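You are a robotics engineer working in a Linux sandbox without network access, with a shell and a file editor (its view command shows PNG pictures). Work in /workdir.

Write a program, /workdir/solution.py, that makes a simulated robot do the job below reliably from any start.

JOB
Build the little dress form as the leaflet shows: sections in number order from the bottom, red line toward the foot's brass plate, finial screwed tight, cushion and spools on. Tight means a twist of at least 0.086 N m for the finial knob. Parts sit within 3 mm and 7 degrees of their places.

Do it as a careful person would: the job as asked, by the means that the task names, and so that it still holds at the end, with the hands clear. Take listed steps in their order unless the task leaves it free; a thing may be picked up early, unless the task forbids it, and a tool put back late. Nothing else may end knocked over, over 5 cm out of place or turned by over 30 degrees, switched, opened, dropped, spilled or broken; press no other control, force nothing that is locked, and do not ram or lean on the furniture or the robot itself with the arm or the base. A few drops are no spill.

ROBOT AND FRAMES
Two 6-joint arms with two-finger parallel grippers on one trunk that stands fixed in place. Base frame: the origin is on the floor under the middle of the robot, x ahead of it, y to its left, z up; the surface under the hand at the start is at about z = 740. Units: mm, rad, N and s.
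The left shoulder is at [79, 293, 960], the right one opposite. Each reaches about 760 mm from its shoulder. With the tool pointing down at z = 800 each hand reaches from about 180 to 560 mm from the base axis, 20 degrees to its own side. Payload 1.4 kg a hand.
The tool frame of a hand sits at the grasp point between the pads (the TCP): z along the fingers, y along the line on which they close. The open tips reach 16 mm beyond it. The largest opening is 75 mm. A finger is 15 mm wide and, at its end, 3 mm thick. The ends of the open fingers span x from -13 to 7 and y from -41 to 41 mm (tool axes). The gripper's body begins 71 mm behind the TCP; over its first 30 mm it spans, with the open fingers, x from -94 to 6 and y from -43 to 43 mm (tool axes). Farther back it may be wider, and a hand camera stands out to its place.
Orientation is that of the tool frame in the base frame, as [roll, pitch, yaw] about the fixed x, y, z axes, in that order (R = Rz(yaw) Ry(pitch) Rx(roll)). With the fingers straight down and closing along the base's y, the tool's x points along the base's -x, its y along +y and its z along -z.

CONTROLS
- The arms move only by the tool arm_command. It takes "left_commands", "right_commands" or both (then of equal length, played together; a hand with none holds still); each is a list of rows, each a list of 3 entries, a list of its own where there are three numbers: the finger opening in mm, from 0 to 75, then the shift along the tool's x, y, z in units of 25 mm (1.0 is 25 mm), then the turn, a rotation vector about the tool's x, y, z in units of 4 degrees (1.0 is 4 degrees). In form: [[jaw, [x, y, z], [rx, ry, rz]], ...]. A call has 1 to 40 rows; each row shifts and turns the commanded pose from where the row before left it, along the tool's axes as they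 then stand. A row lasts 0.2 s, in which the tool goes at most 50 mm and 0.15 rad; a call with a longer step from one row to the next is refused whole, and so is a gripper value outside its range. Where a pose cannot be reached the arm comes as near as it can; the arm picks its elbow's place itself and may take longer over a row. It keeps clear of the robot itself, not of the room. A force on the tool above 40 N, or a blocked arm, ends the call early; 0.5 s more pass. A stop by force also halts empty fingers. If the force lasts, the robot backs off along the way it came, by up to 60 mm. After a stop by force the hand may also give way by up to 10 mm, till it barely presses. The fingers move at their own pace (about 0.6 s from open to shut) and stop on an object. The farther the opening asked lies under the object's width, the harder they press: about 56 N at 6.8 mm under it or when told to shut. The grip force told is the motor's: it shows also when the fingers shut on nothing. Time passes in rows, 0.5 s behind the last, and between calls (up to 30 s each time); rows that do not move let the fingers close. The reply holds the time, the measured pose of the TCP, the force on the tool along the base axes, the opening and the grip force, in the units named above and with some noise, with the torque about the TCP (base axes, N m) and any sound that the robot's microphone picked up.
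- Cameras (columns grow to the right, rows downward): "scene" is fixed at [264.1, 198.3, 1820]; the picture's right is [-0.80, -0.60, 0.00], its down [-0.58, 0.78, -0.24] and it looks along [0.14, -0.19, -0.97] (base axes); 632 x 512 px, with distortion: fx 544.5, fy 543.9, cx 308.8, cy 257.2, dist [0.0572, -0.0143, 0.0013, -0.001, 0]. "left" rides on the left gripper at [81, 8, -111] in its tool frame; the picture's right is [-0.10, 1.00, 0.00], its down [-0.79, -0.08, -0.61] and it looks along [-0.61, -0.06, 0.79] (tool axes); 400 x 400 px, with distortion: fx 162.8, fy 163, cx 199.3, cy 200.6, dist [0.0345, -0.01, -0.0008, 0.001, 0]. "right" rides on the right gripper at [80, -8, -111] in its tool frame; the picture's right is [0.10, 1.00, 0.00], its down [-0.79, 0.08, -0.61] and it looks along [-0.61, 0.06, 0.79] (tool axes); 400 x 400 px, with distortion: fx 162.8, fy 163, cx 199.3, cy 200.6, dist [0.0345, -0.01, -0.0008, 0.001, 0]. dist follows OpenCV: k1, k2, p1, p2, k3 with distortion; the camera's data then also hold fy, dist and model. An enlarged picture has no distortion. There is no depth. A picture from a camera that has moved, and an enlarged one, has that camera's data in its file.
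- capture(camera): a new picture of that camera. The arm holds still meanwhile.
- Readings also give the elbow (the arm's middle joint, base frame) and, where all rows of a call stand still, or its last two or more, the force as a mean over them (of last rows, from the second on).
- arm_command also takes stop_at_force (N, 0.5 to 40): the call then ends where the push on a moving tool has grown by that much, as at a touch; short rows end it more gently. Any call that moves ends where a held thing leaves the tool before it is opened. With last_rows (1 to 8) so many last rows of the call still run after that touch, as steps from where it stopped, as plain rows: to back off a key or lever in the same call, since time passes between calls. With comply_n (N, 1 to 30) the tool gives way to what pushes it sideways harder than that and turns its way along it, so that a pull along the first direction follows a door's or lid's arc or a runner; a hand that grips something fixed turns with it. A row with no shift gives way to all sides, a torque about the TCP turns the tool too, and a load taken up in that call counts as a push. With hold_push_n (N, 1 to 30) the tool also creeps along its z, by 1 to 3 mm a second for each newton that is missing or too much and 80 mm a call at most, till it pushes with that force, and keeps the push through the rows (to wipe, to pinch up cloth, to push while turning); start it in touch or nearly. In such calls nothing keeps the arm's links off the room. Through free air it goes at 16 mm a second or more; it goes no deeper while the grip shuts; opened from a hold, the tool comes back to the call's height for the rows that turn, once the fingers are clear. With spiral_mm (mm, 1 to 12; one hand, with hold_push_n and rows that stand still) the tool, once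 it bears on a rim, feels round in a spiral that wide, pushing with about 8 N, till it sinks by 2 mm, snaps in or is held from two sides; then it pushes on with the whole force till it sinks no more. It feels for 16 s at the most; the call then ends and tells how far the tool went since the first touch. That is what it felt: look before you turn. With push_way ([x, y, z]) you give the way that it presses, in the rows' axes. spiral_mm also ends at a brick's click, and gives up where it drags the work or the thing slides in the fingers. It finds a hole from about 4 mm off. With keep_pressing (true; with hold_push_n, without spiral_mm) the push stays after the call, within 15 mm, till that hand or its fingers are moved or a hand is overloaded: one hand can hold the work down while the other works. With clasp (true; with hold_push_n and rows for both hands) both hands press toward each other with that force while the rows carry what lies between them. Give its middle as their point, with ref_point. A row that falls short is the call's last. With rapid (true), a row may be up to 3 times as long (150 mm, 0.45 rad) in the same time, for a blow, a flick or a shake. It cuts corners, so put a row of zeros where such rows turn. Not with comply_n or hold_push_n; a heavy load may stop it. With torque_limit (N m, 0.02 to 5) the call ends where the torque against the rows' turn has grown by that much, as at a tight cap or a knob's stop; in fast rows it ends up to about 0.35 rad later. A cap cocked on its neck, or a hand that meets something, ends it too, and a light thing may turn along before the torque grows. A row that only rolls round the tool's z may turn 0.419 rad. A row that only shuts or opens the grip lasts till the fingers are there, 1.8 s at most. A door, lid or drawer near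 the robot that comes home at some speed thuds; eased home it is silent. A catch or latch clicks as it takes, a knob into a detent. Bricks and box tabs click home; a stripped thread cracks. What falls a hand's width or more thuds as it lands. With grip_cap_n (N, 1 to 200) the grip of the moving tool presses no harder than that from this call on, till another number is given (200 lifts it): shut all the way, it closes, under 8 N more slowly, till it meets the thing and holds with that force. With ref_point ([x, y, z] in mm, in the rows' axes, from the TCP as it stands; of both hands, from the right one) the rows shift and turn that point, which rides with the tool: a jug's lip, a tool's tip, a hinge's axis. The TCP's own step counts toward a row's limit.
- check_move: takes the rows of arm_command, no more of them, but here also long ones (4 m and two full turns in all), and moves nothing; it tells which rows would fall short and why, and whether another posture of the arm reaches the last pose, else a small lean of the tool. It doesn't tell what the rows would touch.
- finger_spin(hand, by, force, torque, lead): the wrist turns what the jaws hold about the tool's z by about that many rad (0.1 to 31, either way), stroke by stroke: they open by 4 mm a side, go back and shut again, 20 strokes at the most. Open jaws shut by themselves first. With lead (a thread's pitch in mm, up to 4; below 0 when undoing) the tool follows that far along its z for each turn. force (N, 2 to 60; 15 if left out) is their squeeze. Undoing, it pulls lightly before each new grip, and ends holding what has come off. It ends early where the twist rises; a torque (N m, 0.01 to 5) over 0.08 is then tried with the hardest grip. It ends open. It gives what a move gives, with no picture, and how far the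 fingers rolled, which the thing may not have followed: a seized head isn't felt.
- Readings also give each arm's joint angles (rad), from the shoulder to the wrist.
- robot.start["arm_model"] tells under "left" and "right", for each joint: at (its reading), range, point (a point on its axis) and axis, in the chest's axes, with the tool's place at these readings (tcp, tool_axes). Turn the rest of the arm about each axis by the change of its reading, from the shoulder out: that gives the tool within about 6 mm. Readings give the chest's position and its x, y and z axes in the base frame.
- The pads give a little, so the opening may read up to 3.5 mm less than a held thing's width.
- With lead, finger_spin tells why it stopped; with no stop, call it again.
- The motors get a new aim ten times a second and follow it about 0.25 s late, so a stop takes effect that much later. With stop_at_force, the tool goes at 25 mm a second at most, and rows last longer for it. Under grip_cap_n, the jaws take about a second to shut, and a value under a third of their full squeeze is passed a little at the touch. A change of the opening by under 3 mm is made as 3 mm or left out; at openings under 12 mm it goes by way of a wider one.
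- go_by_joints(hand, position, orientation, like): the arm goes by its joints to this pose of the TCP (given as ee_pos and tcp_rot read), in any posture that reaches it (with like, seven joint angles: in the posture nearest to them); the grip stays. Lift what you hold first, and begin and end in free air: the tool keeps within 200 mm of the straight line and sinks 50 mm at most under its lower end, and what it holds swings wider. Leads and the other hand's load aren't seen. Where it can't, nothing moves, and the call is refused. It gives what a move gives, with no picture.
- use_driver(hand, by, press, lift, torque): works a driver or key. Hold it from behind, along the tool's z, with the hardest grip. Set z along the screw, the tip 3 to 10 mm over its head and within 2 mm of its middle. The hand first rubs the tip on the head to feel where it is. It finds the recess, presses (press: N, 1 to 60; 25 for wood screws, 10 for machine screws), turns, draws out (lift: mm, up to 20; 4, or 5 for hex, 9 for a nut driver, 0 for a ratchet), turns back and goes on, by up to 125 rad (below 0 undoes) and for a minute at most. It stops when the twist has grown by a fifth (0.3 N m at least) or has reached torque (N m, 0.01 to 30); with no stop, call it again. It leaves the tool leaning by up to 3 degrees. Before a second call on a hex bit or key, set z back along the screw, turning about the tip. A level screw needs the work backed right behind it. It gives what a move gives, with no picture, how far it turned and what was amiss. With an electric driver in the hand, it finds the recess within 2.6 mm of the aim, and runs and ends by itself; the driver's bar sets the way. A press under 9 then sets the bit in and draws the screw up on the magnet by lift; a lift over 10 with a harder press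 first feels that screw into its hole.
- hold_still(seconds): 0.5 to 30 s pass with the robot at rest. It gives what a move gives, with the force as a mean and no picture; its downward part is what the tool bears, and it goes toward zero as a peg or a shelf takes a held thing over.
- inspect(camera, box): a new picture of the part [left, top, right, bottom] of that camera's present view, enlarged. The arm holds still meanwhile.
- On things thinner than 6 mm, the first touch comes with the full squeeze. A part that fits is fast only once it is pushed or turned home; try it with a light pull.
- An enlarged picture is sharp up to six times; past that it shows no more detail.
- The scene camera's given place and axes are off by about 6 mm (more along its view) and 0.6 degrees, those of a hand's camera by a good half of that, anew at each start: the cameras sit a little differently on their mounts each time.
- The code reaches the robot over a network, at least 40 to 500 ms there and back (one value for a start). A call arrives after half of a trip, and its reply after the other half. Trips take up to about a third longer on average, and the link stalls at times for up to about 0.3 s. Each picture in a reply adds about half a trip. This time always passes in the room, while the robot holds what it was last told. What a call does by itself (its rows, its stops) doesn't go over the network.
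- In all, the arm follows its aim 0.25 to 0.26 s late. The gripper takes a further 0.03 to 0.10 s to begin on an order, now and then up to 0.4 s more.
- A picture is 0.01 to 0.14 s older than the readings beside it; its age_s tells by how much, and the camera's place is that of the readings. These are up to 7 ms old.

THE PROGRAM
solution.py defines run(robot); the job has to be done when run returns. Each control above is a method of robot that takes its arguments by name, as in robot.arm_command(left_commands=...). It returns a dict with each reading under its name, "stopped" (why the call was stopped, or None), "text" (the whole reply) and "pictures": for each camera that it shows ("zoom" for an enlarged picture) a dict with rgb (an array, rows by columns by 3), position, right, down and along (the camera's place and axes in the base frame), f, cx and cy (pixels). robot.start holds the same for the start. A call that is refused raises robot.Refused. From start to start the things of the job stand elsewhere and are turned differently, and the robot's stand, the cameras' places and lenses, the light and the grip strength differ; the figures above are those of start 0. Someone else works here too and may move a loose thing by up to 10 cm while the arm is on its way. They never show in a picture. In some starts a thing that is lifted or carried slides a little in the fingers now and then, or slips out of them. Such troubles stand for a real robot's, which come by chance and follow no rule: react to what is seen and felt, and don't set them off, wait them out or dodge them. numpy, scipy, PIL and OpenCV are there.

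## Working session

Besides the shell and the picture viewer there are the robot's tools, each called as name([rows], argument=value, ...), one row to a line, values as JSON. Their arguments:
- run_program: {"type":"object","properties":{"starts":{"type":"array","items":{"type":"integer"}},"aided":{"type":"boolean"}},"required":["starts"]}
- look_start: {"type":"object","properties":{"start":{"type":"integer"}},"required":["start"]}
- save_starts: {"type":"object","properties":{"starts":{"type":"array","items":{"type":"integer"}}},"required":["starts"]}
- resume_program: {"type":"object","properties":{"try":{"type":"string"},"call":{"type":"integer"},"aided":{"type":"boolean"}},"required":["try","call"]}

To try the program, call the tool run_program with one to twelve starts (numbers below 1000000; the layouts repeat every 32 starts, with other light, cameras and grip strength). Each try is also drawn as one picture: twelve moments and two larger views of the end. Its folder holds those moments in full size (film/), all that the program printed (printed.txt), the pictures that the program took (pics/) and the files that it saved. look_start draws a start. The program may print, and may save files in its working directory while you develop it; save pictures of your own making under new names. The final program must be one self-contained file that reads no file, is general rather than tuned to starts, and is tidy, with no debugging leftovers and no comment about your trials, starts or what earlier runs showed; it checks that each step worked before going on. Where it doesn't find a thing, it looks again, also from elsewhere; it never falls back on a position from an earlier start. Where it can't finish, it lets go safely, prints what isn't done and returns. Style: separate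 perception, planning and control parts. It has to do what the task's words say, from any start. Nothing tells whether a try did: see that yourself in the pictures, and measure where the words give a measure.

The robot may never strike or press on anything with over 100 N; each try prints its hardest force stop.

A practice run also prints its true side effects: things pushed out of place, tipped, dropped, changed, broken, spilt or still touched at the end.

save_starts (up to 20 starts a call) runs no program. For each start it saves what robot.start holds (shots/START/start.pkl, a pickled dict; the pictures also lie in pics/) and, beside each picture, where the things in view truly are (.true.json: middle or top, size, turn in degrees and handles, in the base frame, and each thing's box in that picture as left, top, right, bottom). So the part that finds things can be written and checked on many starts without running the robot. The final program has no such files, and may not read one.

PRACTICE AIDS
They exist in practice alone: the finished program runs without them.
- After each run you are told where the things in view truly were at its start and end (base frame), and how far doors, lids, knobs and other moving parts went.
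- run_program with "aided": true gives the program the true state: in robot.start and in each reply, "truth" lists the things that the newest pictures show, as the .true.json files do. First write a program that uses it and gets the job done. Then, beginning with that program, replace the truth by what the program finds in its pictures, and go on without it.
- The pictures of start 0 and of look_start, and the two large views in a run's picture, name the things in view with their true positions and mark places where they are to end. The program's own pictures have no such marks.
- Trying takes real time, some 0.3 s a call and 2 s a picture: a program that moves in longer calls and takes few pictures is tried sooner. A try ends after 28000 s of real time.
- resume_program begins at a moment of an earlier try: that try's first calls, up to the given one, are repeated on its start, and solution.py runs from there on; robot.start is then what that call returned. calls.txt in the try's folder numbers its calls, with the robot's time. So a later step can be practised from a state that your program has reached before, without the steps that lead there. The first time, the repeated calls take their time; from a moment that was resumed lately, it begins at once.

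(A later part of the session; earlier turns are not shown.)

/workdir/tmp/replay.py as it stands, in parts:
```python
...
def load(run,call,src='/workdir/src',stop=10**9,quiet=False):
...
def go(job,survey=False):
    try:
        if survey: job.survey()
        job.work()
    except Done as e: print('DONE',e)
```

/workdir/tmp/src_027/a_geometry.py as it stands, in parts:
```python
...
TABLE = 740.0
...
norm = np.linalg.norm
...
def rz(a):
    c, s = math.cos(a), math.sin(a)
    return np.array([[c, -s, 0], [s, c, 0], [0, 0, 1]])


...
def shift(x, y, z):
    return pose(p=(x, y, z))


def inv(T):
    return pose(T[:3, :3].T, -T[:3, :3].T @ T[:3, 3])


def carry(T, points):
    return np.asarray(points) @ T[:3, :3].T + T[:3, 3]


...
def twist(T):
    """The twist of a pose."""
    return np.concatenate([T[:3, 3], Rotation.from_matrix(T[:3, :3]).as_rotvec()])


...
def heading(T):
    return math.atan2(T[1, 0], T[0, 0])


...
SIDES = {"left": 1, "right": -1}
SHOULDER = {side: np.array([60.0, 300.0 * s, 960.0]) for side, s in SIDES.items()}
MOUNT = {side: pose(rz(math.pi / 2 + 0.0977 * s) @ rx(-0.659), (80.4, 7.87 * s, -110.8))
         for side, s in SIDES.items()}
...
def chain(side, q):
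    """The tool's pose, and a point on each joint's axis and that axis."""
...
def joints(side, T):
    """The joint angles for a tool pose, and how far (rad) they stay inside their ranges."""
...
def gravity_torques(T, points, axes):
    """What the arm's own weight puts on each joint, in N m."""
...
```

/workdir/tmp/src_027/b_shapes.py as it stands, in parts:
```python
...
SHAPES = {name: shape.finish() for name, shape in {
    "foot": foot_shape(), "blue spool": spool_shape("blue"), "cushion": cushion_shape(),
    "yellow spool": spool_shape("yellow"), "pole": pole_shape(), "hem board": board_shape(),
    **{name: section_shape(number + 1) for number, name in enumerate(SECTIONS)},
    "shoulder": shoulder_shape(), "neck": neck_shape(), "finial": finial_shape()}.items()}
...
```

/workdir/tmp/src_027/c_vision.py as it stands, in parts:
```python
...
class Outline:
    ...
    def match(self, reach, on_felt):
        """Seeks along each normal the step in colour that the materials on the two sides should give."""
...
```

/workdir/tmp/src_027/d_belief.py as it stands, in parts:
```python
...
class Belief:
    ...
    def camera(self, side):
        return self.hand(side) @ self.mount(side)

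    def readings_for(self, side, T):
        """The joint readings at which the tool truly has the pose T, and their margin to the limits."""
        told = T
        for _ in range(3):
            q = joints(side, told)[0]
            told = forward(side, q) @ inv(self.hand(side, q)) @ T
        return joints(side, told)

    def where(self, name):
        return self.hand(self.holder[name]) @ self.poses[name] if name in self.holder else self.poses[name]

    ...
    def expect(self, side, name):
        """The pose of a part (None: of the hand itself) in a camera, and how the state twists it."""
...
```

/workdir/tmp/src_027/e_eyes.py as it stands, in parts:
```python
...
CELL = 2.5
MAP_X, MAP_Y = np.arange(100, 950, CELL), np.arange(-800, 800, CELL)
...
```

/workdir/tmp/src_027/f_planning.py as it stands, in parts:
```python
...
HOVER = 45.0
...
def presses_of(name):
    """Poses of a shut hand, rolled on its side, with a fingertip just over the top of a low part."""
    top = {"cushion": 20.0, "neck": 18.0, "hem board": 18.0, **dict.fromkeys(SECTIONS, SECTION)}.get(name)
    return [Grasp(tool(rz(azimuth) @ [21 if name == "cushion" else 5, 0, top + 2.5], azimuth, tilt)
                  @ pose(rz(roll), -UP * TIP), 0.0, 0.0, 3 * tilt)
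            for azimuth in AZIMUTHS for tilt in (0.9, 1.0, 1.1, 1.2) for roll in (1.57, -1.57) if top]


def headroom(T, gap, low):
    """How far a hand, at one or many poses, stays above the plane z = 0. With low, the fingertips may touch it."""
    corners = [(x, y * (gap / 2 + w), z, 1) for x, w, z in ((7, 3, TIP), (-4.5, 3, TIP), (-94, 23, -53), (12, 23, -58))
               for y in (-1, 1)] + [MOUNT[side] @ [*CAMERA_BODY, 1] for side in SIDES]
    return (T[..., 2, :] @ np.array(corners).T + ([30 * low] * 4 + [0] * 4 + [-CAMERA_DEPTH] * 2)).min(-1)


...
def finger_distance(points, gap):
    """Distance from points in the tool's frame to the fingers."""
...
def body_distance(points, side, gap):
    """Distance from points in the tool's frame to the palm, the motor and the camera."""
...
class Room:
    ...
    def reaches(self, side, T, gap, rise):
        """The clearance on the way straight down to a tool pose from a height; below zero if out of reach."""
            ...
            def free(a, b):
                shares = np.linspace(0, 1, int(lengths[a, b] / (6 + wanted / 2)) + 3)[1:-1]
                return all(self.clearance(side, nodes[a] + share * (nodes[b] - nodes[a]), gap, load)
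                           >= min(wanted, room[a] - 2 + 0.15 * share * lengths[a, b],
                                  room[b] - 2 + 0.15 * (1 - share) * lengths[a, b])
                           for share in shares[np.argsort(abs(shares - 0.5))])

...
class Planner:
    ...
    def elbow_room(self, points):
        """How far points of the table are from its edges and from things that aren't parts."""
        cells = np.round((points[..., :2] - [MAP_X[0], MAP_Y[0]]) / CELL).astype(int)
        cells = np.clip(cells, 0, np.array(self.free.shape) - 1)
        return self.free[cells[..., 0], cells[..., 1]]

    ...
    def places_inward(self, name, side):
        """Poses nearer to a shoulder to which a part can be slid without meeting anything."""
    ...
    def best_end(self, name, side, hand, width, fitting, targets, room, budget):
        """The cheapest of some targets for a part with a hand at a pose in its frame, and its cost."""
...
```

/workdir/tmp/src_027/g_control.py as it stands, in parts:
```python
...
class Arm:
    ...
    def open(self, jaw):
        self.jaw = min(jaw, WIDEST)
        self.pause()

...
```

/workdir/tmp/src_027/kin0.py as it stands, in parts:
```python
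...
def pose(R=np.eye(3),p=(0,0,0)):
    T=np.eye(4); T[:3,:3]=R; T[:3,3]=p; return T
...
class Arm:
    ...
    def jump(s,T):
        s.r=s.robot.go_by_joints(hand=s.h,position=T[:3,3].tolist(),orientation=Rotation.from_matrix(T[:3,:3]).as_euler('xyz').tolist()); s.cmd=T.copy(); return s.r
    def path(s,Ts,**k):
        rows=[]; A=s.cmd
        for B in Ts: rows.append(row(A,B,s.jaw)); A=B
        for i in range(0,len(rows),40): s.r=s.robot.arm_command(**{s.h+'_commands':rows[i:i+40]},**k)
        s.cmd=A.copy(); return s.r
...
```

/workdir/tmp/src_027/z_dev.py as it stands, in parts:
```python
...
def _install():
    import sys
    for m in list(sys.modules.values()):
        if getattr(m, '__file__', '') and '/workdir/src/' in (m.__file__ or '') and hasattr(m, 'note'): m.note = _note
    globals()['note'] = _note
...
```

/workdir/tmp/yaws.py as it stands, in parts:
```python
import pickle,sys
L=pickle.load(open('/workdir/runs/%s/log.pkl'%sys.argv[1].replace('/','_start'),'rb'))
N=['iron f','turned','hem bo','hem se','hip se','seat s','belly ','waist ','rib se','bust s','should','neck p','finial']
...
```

View /workdir/tmp/o.png

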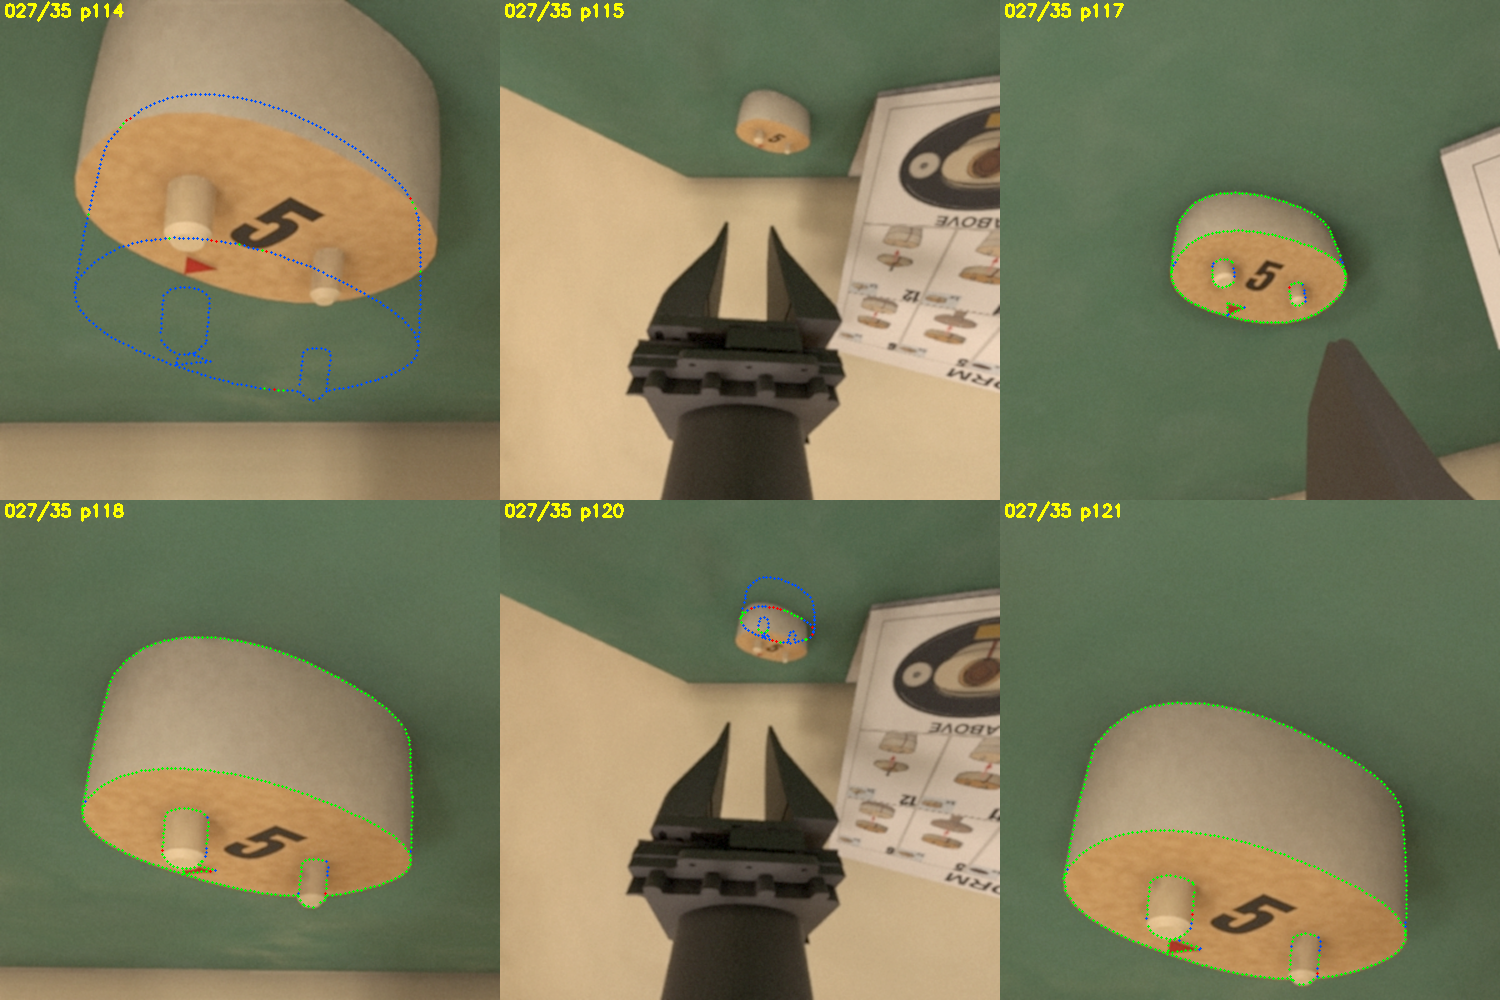

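```bash
cd /workdir && cat > tmp/t1.py <<'E'
import sys; sys.path.insert(0,'/workdir/tmp')
from replay import *
job,r,Z=load('027/35',177,'/workdir/tmp/src_027',290,True)
import numpy as np
np.set_printoptions(precision=3,suppress=True,linewidth=200)
B=Z.Belief
old=B.absorb
def absorb(self,side,name,sighting,gate=40.0):
    if name=='section 5':
        exp,sl=self.expect(side,name)
        T=self.camera(side)@sighting.pose
        pts=Z.chain(side,self.q[side])
        print(r.n,r.pic,side,'q',self.q[side],'push',self.pushed[side].round(1),'tau',Z.gravity_torques(*pts).round(2),'\n    seen',T[:3,3].round(1),'tilt',Z.twist(T@Z.pose(Z.rz(-Z.heading(T))))[3:5],'bel',self.where(name)[:3,3].round(1),'q %.2f'%sighting.quality)
    return old(self,side,name,sighting,gate)
B.absorb=absorb
go(job)
L=r.robot.L
for i in range(262,283):
    n,k,rr=L[i]
    if 'right_joint angles' in rr: print(i,n,np.array(rr['right_joint angles']),rr['right_ee_pos'],rr['right_force'],rr['stopped'])
E
python3 tmp/t1.py 2>&1 | cut -c1-200
```

```text
267 114 right q [-0.281  1.408 -1.135 -1.277  0.084  0.08 ] push [ 1. -1.  1. -1.  1.  1.] tau [ 0.   15.33  6.65  1.2  -0.02  0.  ] 
    seen [ 756.2 -497.9  725.9] tilt [0.009 0.032] bel [ 759.5 -498.7  740. ] q 0.97
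267 114 right q [-0.281  1.408 -1.135 -1.277  0.084  0.08 ] push [ 1. -1.  1. -1.  1.  1.] tau [ 0.   15.33  6.65  1.2  -0.02  0.  ] 
    seen [ 756.1 -497.9  725.9] tilt [0.009 0.032] bel [ 759.5 -498.7  740. ] q 0.97
Setback: the section 5 isn't where it was
274 117 right q [-0.344  0.74  -0.787 -0.259  0.094  0.288] push [-1.  -1.  -1.   1.   0.6  1. ] tau [ 0.   11.59  5.65  0.43 -0.04  0.  ] 
    seen [ 759.9 -499.2  740.9] tilt [-0.001 -0.002] bel [ 760.9 -499.4  740. ] q 0.89
277 118 right q [-0.28   1.41  -1.13  -1.265  0.087  0.082] push [ 0.2 -0.2  1.  -1.  -1.  -1. ] tau [ 0.   15.32  6.63  1.19 -0.02  0.  ] 
    seen [ 768.2 -500.4  739.7] tilt [0.001 0.001] bel [ 760.6 -499.3  740. ] q 0.96
Setback: there is no room to take the section 5
282 121 right q [-0.279  1.144 -0.708 -1.394  0.088  0.082] push [ 1.  -1.  -1.   1.   1.   0.9] tau [ 0.   14.52  6.51  1.17 -0.02  0.  ] 
    seen [ 767.5 -501.9  749.4] tilt [-0.005 -0.019] bel [ 766.9 -500.8  740. ] q 0.96
282 121 right q [-0.279  1.144 -0.708 -1.394  0.088  0.082] push [ 1.  -1.  -1.   1.   1.   0.9] tau [ 0.   14.52  6.51  1.17 -0.02  0.  ] 
    seen [ 767.5 -501.9  749.4] tilt [-0.005 -0.019] bel [ 766.9 -500.8  740. ] q 0.96
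282 121 right q [-0.279  1.144 -0.708 -1.394  0.088  0.082] push [ 1.  -1.  -1.   1.   1.   0.9] tau [ 0.   14.52  6.51  1.17 -0.02  0.  ] 
    seen [ 767.5 -501.9  749.4] tilt [-0.005 -0.019] bel [ 766.9 -500.8  740. ] q 0.96
286 123 right q [-0.345  0.741 -0.781 -0.252  0.093  0.29 ] push [-1.  -1.  -1.   1.   0.9  1. ] tau [ 0.   11.59  5.64  0.41 -0.04  0.  ] 
    seen [ 760.2 -499.3  741. ] tilt [-0.001 -0.003] bel [ 761.3 -499.6  740. ] q 0.89
Setback: no hand can take the section 5
288 124 right q [-0.345  0.741 -0.782 -0.252  0.093  0.29 ] push [-1.  -1.  -1.   1.   0.9  1. ] tau [ 0.   11.59  5.64  0.41 -0.04  0.  ] 
    seen [ 760.9 -499.5  739.9] tilt [-0. -0.] bel [ 761.  -499.5  740. ] q 0.71
DONE end
263 arm_command [-0.606 -0.19   0.     1.895  1.23   1.573  0.002] [246.8, -429.4, 1001.8] [1.0, -0.3, 0.7] None
264 go_by_joints [-0.606 -0.19   0.     1.895  1.23   1.573  0.002] [246.8, -429.4, 1001.8] [0.5, -0.7, 0.4] None
265 arm_command [-0.283  1.428  0.     0.398  0.34   1.655  0.082] [736.6, -506.9, 822.4] [3.4, -1.0, -0.7] None
266 go_by_joints [-0.283  1.419  0.     0.414  0.311  1.655  0.082] [740.3, -508.0, 828.1] [3.3, -1.6, 0.2] None
268 arm_command [-0.281  1.401  0.     0.469  0.288  1.655  0.082] [736.9, -506.5, 820.0] [0.4, -0.4, 0.3] None
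269 arm_command [-0.281  1.148  0.     0.86   0.173  1.655  0.082] [710.0, -498.4, 844.4] [-3.2, 0.3, -0.2] None
271 arm_command [-0.346  0.747  0.     0.778  1.314  1.663  0.288] [503.8, -462.7, 982.4] [2.7, -1.0, 0.2] None
272 go_by_joints [-0.346  0.742  0.     0.782  1.312  1.663  0.288] [503.5, -462.3, 984.0] [2.8, -0.6, 0.6] None
275 arm_command [-0.279  1.401  0.     0.433  0.304  1.658  0.082] [740.5, -507.0, 832.5] [3.9, -1.2, -0.1] None
276 go_by_joints [-0.281  1.414  0.     0.431  0.311  1.658  0.082] [737.8, -506.3, 822.7] [0.5, -0.5, -0.3] None
279 arm_command [-0.281  1.414  0.     0.431  0.311  1.658  0.082] [737.8, -506.2, 822.6] [-0.2, -1.5, -0.4] None
280 arm_command [-0.281  1.145  0.     0.846  0.178  1.658  0.084] [712.2, -499.3, 852.0] [-2.7, 0.2, -1.4] None
```

```bash
cd /workdir && cat > tmp/t2.py <<'E'
import sys,pickle; sys.path.insert(0,'/workdir/src')
from z_dev import *
np.set_printoptions(precision=3,suppress=True,linewidth=200)
run,side,a,b=sys.argv[1],sys.argv[2],int(sys.argv[3]),int(sys.argv[4])
L=pickle.load(open('/workdir/runs/%s/log.pkl'%run.replace('/','_start'),'rb'))
for i in range(a,b):
    n,k,rr=L[i]
    if side+'_joint angles' in rr:
        q=np.delete(rr[side+'_joint angles'],2)-np.array([0,0,1,1,1,0])*math.pi/2
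        if side=='left': q=q*[-1,1,1,1,-1,-1]
        extra=''
        if n=='go_by_joints':
            T=pose(Rotation.from_euler('xyz',k['orientation']).as_matrix(),k['position']); extra='aim %s'%joints(side,T)[0]
        if n=='arm_command': extra='rows %d'%len(k.get(side+'_commands',[]))
        print(i,n[:6],'t%.2f'%rr['time'],q,np.round(rr[side+'_ee_pos'],1),extra,rr['stopped'] or '')
    for c,p in (rr.get('pictures') or {}).items():
        T=pose(np.array([p['right'],p['down'],p['along']]).T,p['position'])@inv(MOUNT[side])
        print(i,n[:6],'t%.2f'%rr.get('time',0),joints(side,T)[0],T[:3,3].round(1),'age',p.get('age_s'))
E
python3 tmp/t2.py 027/35 right 264 290; python3 tmp/t2.py 027/35 right 548 570
```

```text
264 go_by_ t400.80 [-0.606 -0.19   0.324 -0.341  0.002  0.002] [ 246.8 -429.4 1001.8] aim [ 1.307  1.2   -1.331 -0.022  0.118  0.686] 
265 arm_co t405.40 [-0.283  1.428 -1.173 -1.231  0.084  0.082] [ 736.6 -506.9  822.4] rows 20 
266 go_by_ t406.20 [-0.283  1.419 -1.157 -1.26   0.084  0.082] [ 740.3 -508.   828.1] aim [-0.277  1.388 -1.087 -1.29   0.092  0.086] 
267 inspec t0.00 [-0.282  1.421 -1.16  -1.265  0.084  0.08 ] [ 741.1 -508.2  828.4] age 0.111
268 arm_co t407.60 [-0.281  1.401 -1.102 -1.283  0.084  0.082] [ 736.9 -506.5  820. ] rows 3 
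269 arm_co t410.20 [-0.281  1.148 -0.711 -1.398  0.084  0.082] [ 710.  -498.4  844.4] rows 10 
270 captur t0.00 [-0.281  1.152 -0.709 -1.399  0.083  0.079] [ 709.6 -498.6  842.7] age 0.108
271 arm_co t413.80 [-0.346  0.747 -0.793 -0.257  0.092  0.288] [ 503.8 -462.7  982.4] rows 14 
272 go_by_ t414.60 [-0.346  0.742 -0.789 -0.259  0.092  0.288] [ 503.5 -462.3  984. ] aim [-0.35   0.731 -0.796 -0.242  0.096  0.298] 
273 captur t0.00 [-0.345  0.743 -0.79  -0.259  0.094  0.287] [ 503.9 -462.9  983.5] age 0.114
274 inspec t0.00 [-0.345  0.743 -0.79  -0.259  0.094  0.287] [ 503.9 -462.9  983.5] age 0.104
275 arm_co t418.50 [-0.279  1.401 -1.138 -1.267  0.087  0.082] [ 740.5 -507.   832.5] rows 13 
276 go_by_ t419.80 [-0.281  1.414 -1.14  -1.26   0.087  0.082] [ 737.8 -506.3  822.7] aim [-0.279  1.406 -1.124 -1.271  0.08   0.074] 
277 inspec t0.00 [-0.28   1.422 -1.152 -1.256  0.086  0.081] [ 738.3 -506.6  822.3] age 0.12
278 captur t0.00 [-0.28   1.422 -1.152 -1.256  0.086  0.081] [ 738.3 -506.6  822.1] age 0.106
279 arm_co t421.30 [-0.281  1.414 -1.14  -1.26   0.087  0.082] [ 737.8 -506.2  822.6] rows 3 
280 arm_co t423.90 [-0.281  1.145 -0.725 -1.393  0.087  0.084] [ 712.2 -499.3  852. ] rows 10 
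281 captur t0.00 [-0.28   1.148 -0.722 -1.393  0.087  0.082] [ 711.8 -498.9  849.3] age 0.126
282 inspec t0.00 [-0.28   1.148 -0.714 -1.393  0.088  0.082] [ 710.  -498.   845.7] age 0.113
283 arm_co t427.50 [-0.346  0.742 -0.782 -0.252  0.092  0.291] [ 500.9 -461.6  981.8] rows 13 
284 go_by_ t428.30 [-0.346  0.742 -0.782 -0.252  0.092  0.291] [ 500.9 -461.6  981.8] aim [-0.35   0.731 -0.796 -0.242  0.096  0.298] 
285 captur t0.00 [-0.345  0.743 -0.783 -0.253  0.093  0.289] [ 501.5 -461.9  981.3] age 0.126
286 inspec t0.00 [-0.345  0.743 -0.783 -0.253  0.093  0.289] [ 501.5 -461.9  981.3] age 0.116
287 arm_co t430.20 [-0.346  0.742 -0.782 -0.252  0.092  0.291] [ 501.  -461.7  982. ] rows 3 
288 captur t0.00 [-0.346  0.743 -0.784 -0.253  0.093  0.289] [ 501.5 -462.1  981.6] age 0.121
289 arm_co t435.80 [-0.248  0.595  0.105 -1.021  0.08   0.176] [ 474.3 -410.4  825. ] rows 12 
548 arm_co t944.90 [-0.281  1.415 -1.124 -1.3    0.082  0.08 ] [ 741.9 -507.8  823.1] rows 20 
549 go_by_ t945.70 [-0.281  1.433 -1.145 -1.292  0.082  0.08 ] [ 741.1 -507.9  817.9] aim [-0.278  1.431 -1.114 -1.307  0.092  0.085] 
550 inspec t0.00 [-0.282  1.44  -1.158 -1.289  0.082  0.079] [ 742.1 -508.4  818.3] age 0.098
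551 captur t0.00 [-0.282  1.442 -1.152 -1.287  0.082  0.079] [ 740.7 -507.6  814.4] age 0.101
552 arm_co t947.10 [-0.281  1.433 -1.136 -1.292  0.082  0.08 ] [ 739.7 -507.2  813.9] rows 3 
553 arm_co t949.70 [-0.281  1.162 -0.73  -1.431  0.085  0.08 ] [ 718.2 -500.5  850.1] rows 10 
554 captur t0.00 [-0.281  1.165 -0.726 -1.432  0.085  0.079] [ 717.1 -500.4  846.5] age 0.121
555 inspec t0.00 [-0.281  1.165 -0.714 -1.431  0.085  0.079] [ 714.3 -499.7  841.1] age 0.118
556 arm_co t953.60 [-0.347  0.75  -0.787 -0.25   0.091  0.291] [ 501.3 -462.2  979.4] rows 14 
557 go_by_ t954.40 [-0.347  0.75  -0.789 -0.246  0.091  0.291] [ 500.8 -462.   979.5] aim [-0.35   0.731 -0.796 -0.242  0.096  0.298] 
558 captur t0.00 [-0.347  0.753 -0.791 -0.247  0.092  0.291] [ 501.2 -462.6  979.2] age 0.117
559 arm_co t957.40 [ 0.     0.644 -0.69  -0.262  0.003  0.003] [ 511.4 -300.4  999.5] rows 11 
560 go_by_ t958.20 [ 0.     0.644 -0.69  -0.262  0.003  0.003] [ 511.4 -300.3  999.6] aim [ 0.005  0.63  -0.691 -0.259 -0.008 -0.006] 
561 captur t0.00 [-0.     0.645 -0.689 -0.264  0.005  0.001] [ 511.8 -301.   999.1] age 0.114
562 inspec t0.00 [-0.     0.645 -0.689 -0.264  0.005  0.001] [ 511.8 -301.   999.1] age 0.117
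563 arm_co t964.00 [-0.276  1.468 -1.17  -1.252  0.08   0.075] [ 735.1 -501.6  797.3] rows 22 
564 go_by_ t964.70 [-0.276  1.468 -1.166 -1.255  0.08   0.075] [ 735.3 -501.7  797. ] aim [-0.281  1.434 -1.118 -1.287  0.081  0.075] 
565 inspec t0.00 [-0.277  1.473 -1.175 -1.253  0.08   0.074] [ 735.5 -502.3  796.4] age 0.129
566 arm_co t966.10 [-0.276  1.445 -1.103 -1.287  0.08   0.075] [ 732.4 -501.   791.2] rows 3 
567 arm_co t967.30 [-0.276  1.435 -1.168 -1.218  0.078  0.075] [ 734.7 -501.1  814.4] rows 3 
568 captur t0.00 [-0.276  1.441 -1.18  -1.214  0.079  0.074] [ 734.9 -501.4  814. ] age 0.107
569 arm_co t970.80 [-0.346  0.749 -0.751 -0.25   0.089  0.291] [ 495.6 -459.4  969.9] rows 13 
```

```bash
cd /workdir && cat > tmp/t3.py <<'E'
import sys; sys.path.insert(0,'/workdir/tmp')
from replay import *
job,r,Z=load('027/35',288,'/workdir/src',290,False)
from z_dev import *
np.set_printoptions(precision=2,suppress=True,linewidth=200)
P=job.planner; name='section 5'; now=job.belief.where(name); print(now[:3,3], norm((now[:3,3]-SHOULDER['right'])[:2]))
print(len(P.places_inward(name,'right')))
print('elbow', P.elbow_room(carry(now,SHAPES[name].vertices)).min())
room=P.room(name)
for g in presses_of(name):
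    q,m=job.belief.readings_for('right',now@g.hand)
    if m>-0.05: print(g.cost/3,q,m,room.reaches('right',now@g.hand,0,HOVER), headroom(shift(0,0,-TABLE)@now@g.hand,0,True))
im=np.zeros((*P.free.shape,3),np.uint8); im[...,1]=np.clip(P.free*8,0,160)
for p in P.fixtures:
    i,j=int((p[0]-MAP_X[0])/CELL),int((p[1]-MAP_Y[0])/CELL)
    if 0<=i<im.shape[0] and 0<=j<im.shape[1]: im[i,j,2]=max(im[i,j,2],min(255,100+(p[2]-740)))
for n,T in job.belief.poses.items():
    for p in carry(T,SHAPES[n].skin): im[int((p[0]-MAP_X[0])/CELL),int((p[1]-MAP_Y[0])/CELL)]=255
cv2.imwrite('/workdir/tmp/o.png',cv2.resize(im[::-1,::-1],None,fx=2,fy=2,interpolation=cv2.INTER_NEAREST))
st=pickle.load(open('/workdir/shots/0/start.pkl','rb'))
print([ (j['range']) for j in st['arm_model']['right']['joints']] if 'joints' in st['arm_model']['right'] else st['arm_model']['right'])
E
python3 tmp/t3.py 2>&1 | cut -c1-400
```

```text
[ 760.92 -499.53  740.01] 728.7687968405126
10
elbow 34.461246
1.0 [-0.2   1.59 -1.15 -1.27  0.59  2.03] 0.0004295068139739122 -1.0 41.45963999678017
1.1 [-0.19  1.52 -0.92 -1.54  0.63  1.97] 0.0867063879851302 -8.048328726252267 34.33625369793336
1.2 [-0.18  1.52 -0.83 -1.76  0.67  1.91] 0.14942039840301624 -8.172176735987023 27.104509354136777
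0.9 [-0.27  1.56 -1.16 -1.23  0.3   1.83] -0.006092601268429698 -1.0 48.40948795145645
1.0 [-0.26  1.46 -0.86 -1.52  0.32  1.81] 0.24956888003164956 -15.317023922771858 41.465564015026466
1.1 [-0.26  1.44 -0.73 -1.74  0.34  1.78] 0.27735780100454477 -10.214237611322002 34.34213051850239
1.2 [-0.26  1.46 -0.66 -1.93  0.36  1.75] 0.3084119845213047 -6.4354755917748 27.11036245468747
1.0 [-0.33  1.49 -0.92 -1.53  0.04  1.62] 0.23147707705453702 17.602535496171335 41.473534227442784
1.0 [-0.18  1.59 -1.12 -1.41  0.17 -1.43] 0.02963653565283275 -1.0 41.47164467237718
1.1 [-0.33  1.46 -0.77 -1.75  0.04  1.62] 0.3815588301631134 22.89189363457691 34.35008719471223
1.1 [-0.18  1.52 -0.9  -1.68  0.18 -1.45] 0.2543467207834549 -14.026703884140389 34.34819763964662
1.2 [-0.33  1.48 -0.69 -1.94  0.04  1.62] 0.43718859336889815 27.119602016604695 27.118312328039963
1.2 [-0.18  1.53 -0.8  -1.88  0.19 -1.46] 0.34787453666913226 -14.019663439391962 27.11642277297436
0.9 [-0.25  1.57 -1.17 -1.25 -0.1  -1.62] -0.019829520295447045 -1.0 48.40799204789427
1.0 [-0.25  1.46 -0.86 -1.55 -0.11 -1.61] 0.2897503019871577 -0.035228797790832544 41.46407928441771
1.1 [-0.4   1.63 -1.13 -1.54 -0.25  1.47] 0.024738112255835887 -1.0 34.3595814922282
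1.1 [-0.25  1.44 -0.72 -1.77 -0.12 -1.6 ] 0.42502473624474635 4.070080175519702 34.34065329942156
1.2 [-0.4   1.6  -0.97 -1.77 -0.27  1.5 ] 0.18231241321661318 14.93874479299679 27.127817203463053
1.2 [-0.26  1.46 -0.66 -1.96 -0.13 -1.58] 0.4742536763529377 7.932126403841583 27.108889010656416
1.0 [-0.32  1.48 -0.92 -1.46 -0.38 -1.81] 0.22868023369605583 17.72081402176335 41.4586612725656
1.1 [-0.33  1.46 -0.78 -1.68 -0.41 -1.77] 0.29108949885568025 21.465369931340817 34.335289484876455
1.2 [-0.33  1.47 -0.7  -1.88 -0.44 -1.72] 0.3355898151757568 24.13538891054541 27.103552433915993
1.2 [-0.41  1.61 -1.04 -1.57 -0.74 -1.91] 0.11483614165691347 10.89016849941481 27.100776721638848
{'at': [0.53774, 0.26808, 0.0, 1.61617, 1.2713, 1.56312, 0.5325], 'range': [[-2.58309, 3.01942], [-1.53589, 2.05949], [0.0, 0.0], [0.03491, 3.05433], [-1.53589, 1.53589], [0.03491, 3.10669], [-2.05949, 2.05949]], 'point': [[60.0, -300.0, -40.9], [77.2, -289.7, 0.0], [77.2, -289.7, 0.0], [137.2, -253.9, 254.6], [353.3, -125.1, 236.1], [386.3, -105.4, 161.5], [351.9, -125.6, 126.8]], 'axis': [[0.0, 
```

View /workdir/tmp/o.png

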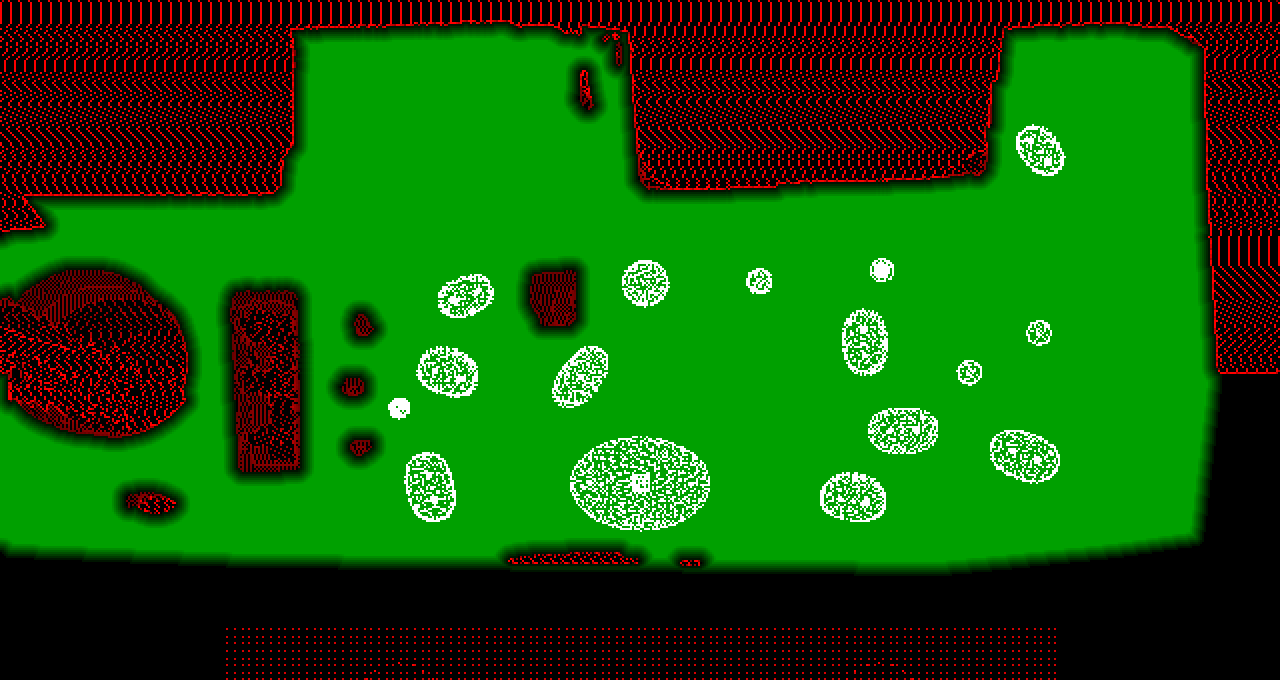

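```bash
cd /workdir && cat > tmp/t3.py <<'E'
import sys; sys.path.insert(0,'/workdir/tmp')
from replay import *
job,r,Z=load('027/35',288,'/workdir/src',290,False)
from z_dev import *
np.set_printoptions(precision=2,suppress=True,linewidth=200)
P=job.planner; name='section 5'; now=job.belief.where(name)
room=P.room(name); T=sorted(P.places_inward(name,'right'),key=lambda t:t[1])
for g in presses_of(name):
    q,m=job.belief.readings_for('right',now@g.hand)
    c=room.reaches('right',now@g.hand,0,HOVER)
    if c>3:
        pts=carry(inv(g.hand),SHAPES[name].skin)
        print(g.cost/3,c,finger_distance(pts,0).min(),SHAPES[name].skin[finger_distance(pts,0).argmin()],body_distance(pts,'right',0).min(),P.best_end(name,'right',g.hand,0,False,T,room,math.inf)[1])
E
python3 tmp/t3.py 2>&1 | cut -c1-400; cat tmp/main_exp.py
```

```text
1.0 17.602535496171335 -2.4443711151020855 [-12.     0.    27.65] 48.49912876046204 2.3838327828005035
1.1 22.89189363457691 -2.3886493392269372 [-14.     3.46  27.65] 46.695258549505894 2.617865841832826
1.2 27.119602016604695 -2.060041794500568 [-18.     3.46  27.65] 45.16420828937555 3.0280546646354622
1.1 4.070080175519702 0.23176672923739838 [-0.36 -4.99 21.  ] 43.91360966782871 2.403035313884691
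1.2 14.93874479299679 -2.863260552343908 [-19.87  -0.49  27.36] 42.24029664103058 2.717849617728176
1.2 7.932126403841583 0.1186755877602641 [-0.36 -4.99 21.  ] 42.25495703125262 2.4923731548735835
1.0 17.72081402176335 -1.044967988435956 [-13.71   1.32  29.  ] 43.852476138436316 2.9050726663634934
1.1 21.465369931340817 -1.8141652239466897 [-12.54   2.    27.65] 41.7739587172324 2.9400911215470282
1.2 24.13538891054541 -2.6398578978387794 [-14.     3.46  27.65] 40.01743324801295 2.9855265441385503
1.2 10.89016849941481 -2.823019710569544 [-14.     3.46  27.65] 38.796965023441615 4.5065580926606925
def truth_of(r, key):
    ts = [t for t in r.last_truth if key in t['name']]
    return [(t['centre'], t['yaw'], t['tilt']) for t in ts]
def camera_test(job, r):
    side = 'left'; arm = job.arms[side]
    for tilt in (1.0, 1.15, 1.3):
        best = None
        for b in np.linspace(-0.7, 0.7, 15):
            for d in (520, 560, 600, 640, 680):
                q = posture(side, b, d, 740 + 60, 0, tilt); T = forward(side, q); cam = carry(T @ MOUNT[side], CAMERA_BODY)
                pts = job.planner.room().points
                c = min(norm(pts[:, :2] - cam[:2], axis=1).min(), norm(pts[:, :2] - T[:2, 3], axis=1).min(), job.planner.elbow_room(cam))
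                if joints(side, T)[1] > 0.1 and (best is None or c > best[0]): best = (c, T)
        T = best[1]; cam = carry(T @ MOUNT[side], CAMERA_BODY); T = shift(0, 0, 740 + 45 - cam[2]) @ T
        job.hover(side, T, 10); arm.ease(T)
        for k in range(1, 24):
            arm.glide(shift(0, 0, -2.5 * k) @ T, 25)
            C = job.belief.camera(side); note('CAM', tilt, best[0], 'want', 45 - 2.5 * k, 'body', carry(C, CAMERA_BODY)[2] - 740, 'optic', C[2, 3] - 740, 'tcp', job.belief.hand(side)[2, 3] - 740, arm.force)
            if carry(C, CAMERA_BODY)[2] - 740 > 45 - 2.5 * k + 12: break
        job.rise(side, 60)
def drag_test(job, r, name, key, tilt, beyond):
    now = job.belief.where(name); side = min(SIDES, key=lambda s: norm(SHOULDER[s][:2] - now[:2, 3])); arm = job.arms[side]
    out = (now[:3, 3] - SHOULDER[side]) * [1, 1, 0]; az = math.atan2(out[1], out[0]); out /= norm(out)
    top = {'cushion': 20, 'neck': 18, 'hem board': 18}.get(name, 21)
    for roll in (1.57, -1.57):
        T = tool(now[:3, 3] + out * beyond + UP * (top + 2.5), az, tilt) @ pose(rz(roll)) @ shift(0, 0, -TIP)
        c = job.planner.room(name).reaches(side, T, 0, 30)
        if c > 3: break
    else:
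        return note('DRAG no room', name)
    arm.jaw = 0.0
    job.hover(side, T, 40); job.eyes[side].confirm(name, on_table(1.5, 0.04)); before = truth_of(r, key)
    arm.settle(shift(0, 0, 14) @ T, 2, 3); arm.glide(T, 25)
    arm.weight = -2.5; arm.glide(T, 25); f0 = arm.force; m0 = arm.miss(T)
    arm.glide(shift(*-out * 45) @ T, 30); f1 = arm.force; m1 = arm.miss(shift(*-out * 45) @ T)
    arm.relax(); job.rise(side, 45); arm.jaw = WIDEST; job.eyes[side].glance()
    note('DRAG', name, tilt, beyond, 'r', norm((now[:3, 3] - SHOULDER[side])[:2]), before, '->', truth_of(r, key), f0, m0, f1, m1)
    job.eyes[side].sweep()
def dev_main(job, r):
    job.survey()
    def guarded(f, *a):
        try: f(job, r, *a)
        except Setback as e: note('SETBACK', str(e)); job.arms[job.busy].weight = 0; job.attempt(job.rise, job.busy, 45)
    guarded(camera_test)
    names = dict(zip(['hem board'] + SECTIONS + ['neck', 'cushion'], ['hem bo', 'hem se', 'hip', 'seat', 'belly', 'waist', 'rib', 'bust', 'neck', 'cushion']))
    far = sorted((n for n in names if n in job.belief.poses), key=lambda n: -min(norm(SHOULDER[s][:2] - job.belief.where(n)[:2, 3]) for s in SIDES))
    for k, n in enumerate(list(dict.fromkeys(far[:4] + ['neck', 'cushion']))):
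        if n in job.belief.poses: guarded(drag_test, n, names[n], 1.0, 21 if n == 'cushion' else 5)
    job.attempt(job.park)
```

```bash
cd /workdir && cat > tmp/t4.py <<'E'
import sys,pickle,glob,re; sys.path.insert(0,'/workdir/src')
from z_dev import *
rows=[]
for d in sorted(glob.glob('/workdir/runs/027_start*')):
    L=pickle.load(open(d+'/log.pkl','rb')); chi={}
    for l in open(d+'/log.txt'):
        m=re.match(r'\[c(\d+) .*measure .* q=([\d.]+) .*px=([\d.]+) (\w+) .*chi=(\d+)',l)
        if m and float(m.group(2))>0.7: chi.setdefault(int(m.group(1)),int(m.group(5)))
    last={}; R=[]
    for i,(n,k,rr) in enumerate(L):
        for s in SIDES:
            if s+'_ee_pos' in rr: last[s]=(np.array(rr[s+'_ee_pos']),n)
        if n in('capture','inspect'):
            s=k['camera']; p=list(rr['pictures'].values())[0]
            T=pose(np.array([p['right'],p['down'],p['along']]).T,p['position'])@inv(MOUNT[s])
            R.append((s=='left',*(T[:3,3]-last[s][0]),joints(s,T)[0][2],last[s][1]=='go_by_joints',chi.get(i,-1)))
    R=np.array(R,float)
    for s in (0,1): R[R[:,0]==s,1:4]-=np.median(R[R[:,0]==s,1:4],0)
    rows.append(R)
R=np.vstack(rows); D=norm(R[:,1:4],axis=1)
for lo,hi in((-1.3,-1),(-1,-.8),(-.8,-.6),(-.6,-.4),(-.4,-.2),(-.2,.2),(.2,2)):
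    for j in (0,1):
        m=(R[:,4]>lo)&(R[:,4]<=hi)&(R[:,5]==j); c=R[m,6]; c=c[c>=0]
        if m.sum(): print(lo,hi,'jump' if j else 'rows',m.sum(),'diff',np.percentile(D[m],[50,90,99,100]).round(1),'chi',np.percentile(c,[50,90,99,100]) if len(c) else '')
for lo,hi in((0,.5),(.5,1),(1,2),(2,4),(4,99)):
    m=(D>lo)&(D<=hi)&(R[:,6]>=0); print(lo,hi,m.sum(),np.percentile(R[m,6],[50,90,99,100]) if m.sum() else '')
E
python3 tmp/t4.py
```

```text
-1.3 -1 rows 2 diff [1.9 3.  3.3 3.3] chi [43. 43. 43. 43.]
-1.3 -1 jump 8 diff [0.4 1.7 3.  3.1] chi [18.  72.2 90.9 93. ]
-1 -0.8 rows 16 diff [0.4 0.6 1.5 1.6] chi [ 0.5  3.9 38.7 43. ]
-1 -0.8 jump 64 diff [0.3 0.7 2.  2. ] chi [ 2.   5.  15.8 21. ]
-0.8 -0.6 rows 102 diff [0.3 1.3 6.5 9.5] chi [ 1.   6.  81.5 83. ]
-0.8 -0.6 jump 254 diff [0.3 0.6 1.4 1.4] chi [2.  3.  4.6 5. ]
-0.6 -0.4 rows 642 diff [0.3 0.6 1.2 2.1] chi [ 1.  3.  8. 12.]
-0.6 -0.4 jump 120 diff [0.3 0.4 1.3 2.8] chi [0. 1. 3. 4.]
-0.4 -0.2 rows 619 diff [0.3 0.6 1.1 2.3] chi [1. 3. 7. 8.]
-0.4 -0.2 jump 267 diff [0.3 0.5 1.3 2.2] chi [ 0.   2.   5.8 21. ]
-0.2 0.2 rows 577 diff [0.3 0.7 1.4 2. ] chi [ 0.  3.  7. 25.]
-0.2 0.2 jump 732 diff [0.3 0.5 1.4 2.3] chi [ 1.   3.   8.5 47. ]
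0.2 2 rows 387 diff [0.3 0.8 1.7 2.2] chi [ 1.   3.  10.3 63. ]
0.2 2 jump 394 diff [0.3 0.6 1.6 1.8] chi [ 1.   3.6 11.6 63. ]
0 0.5 2686 [ 1.  3.  8. 63.]
0.5 1 511 [ 1.   3.  14.3 63. ]
1 2 103 [ 2.   5.  40.4 93. ]
2 4 8 [ 2.5 27.6 41.5 43. ]
4 99 2 [82.  82.8 83.  83. ]
```

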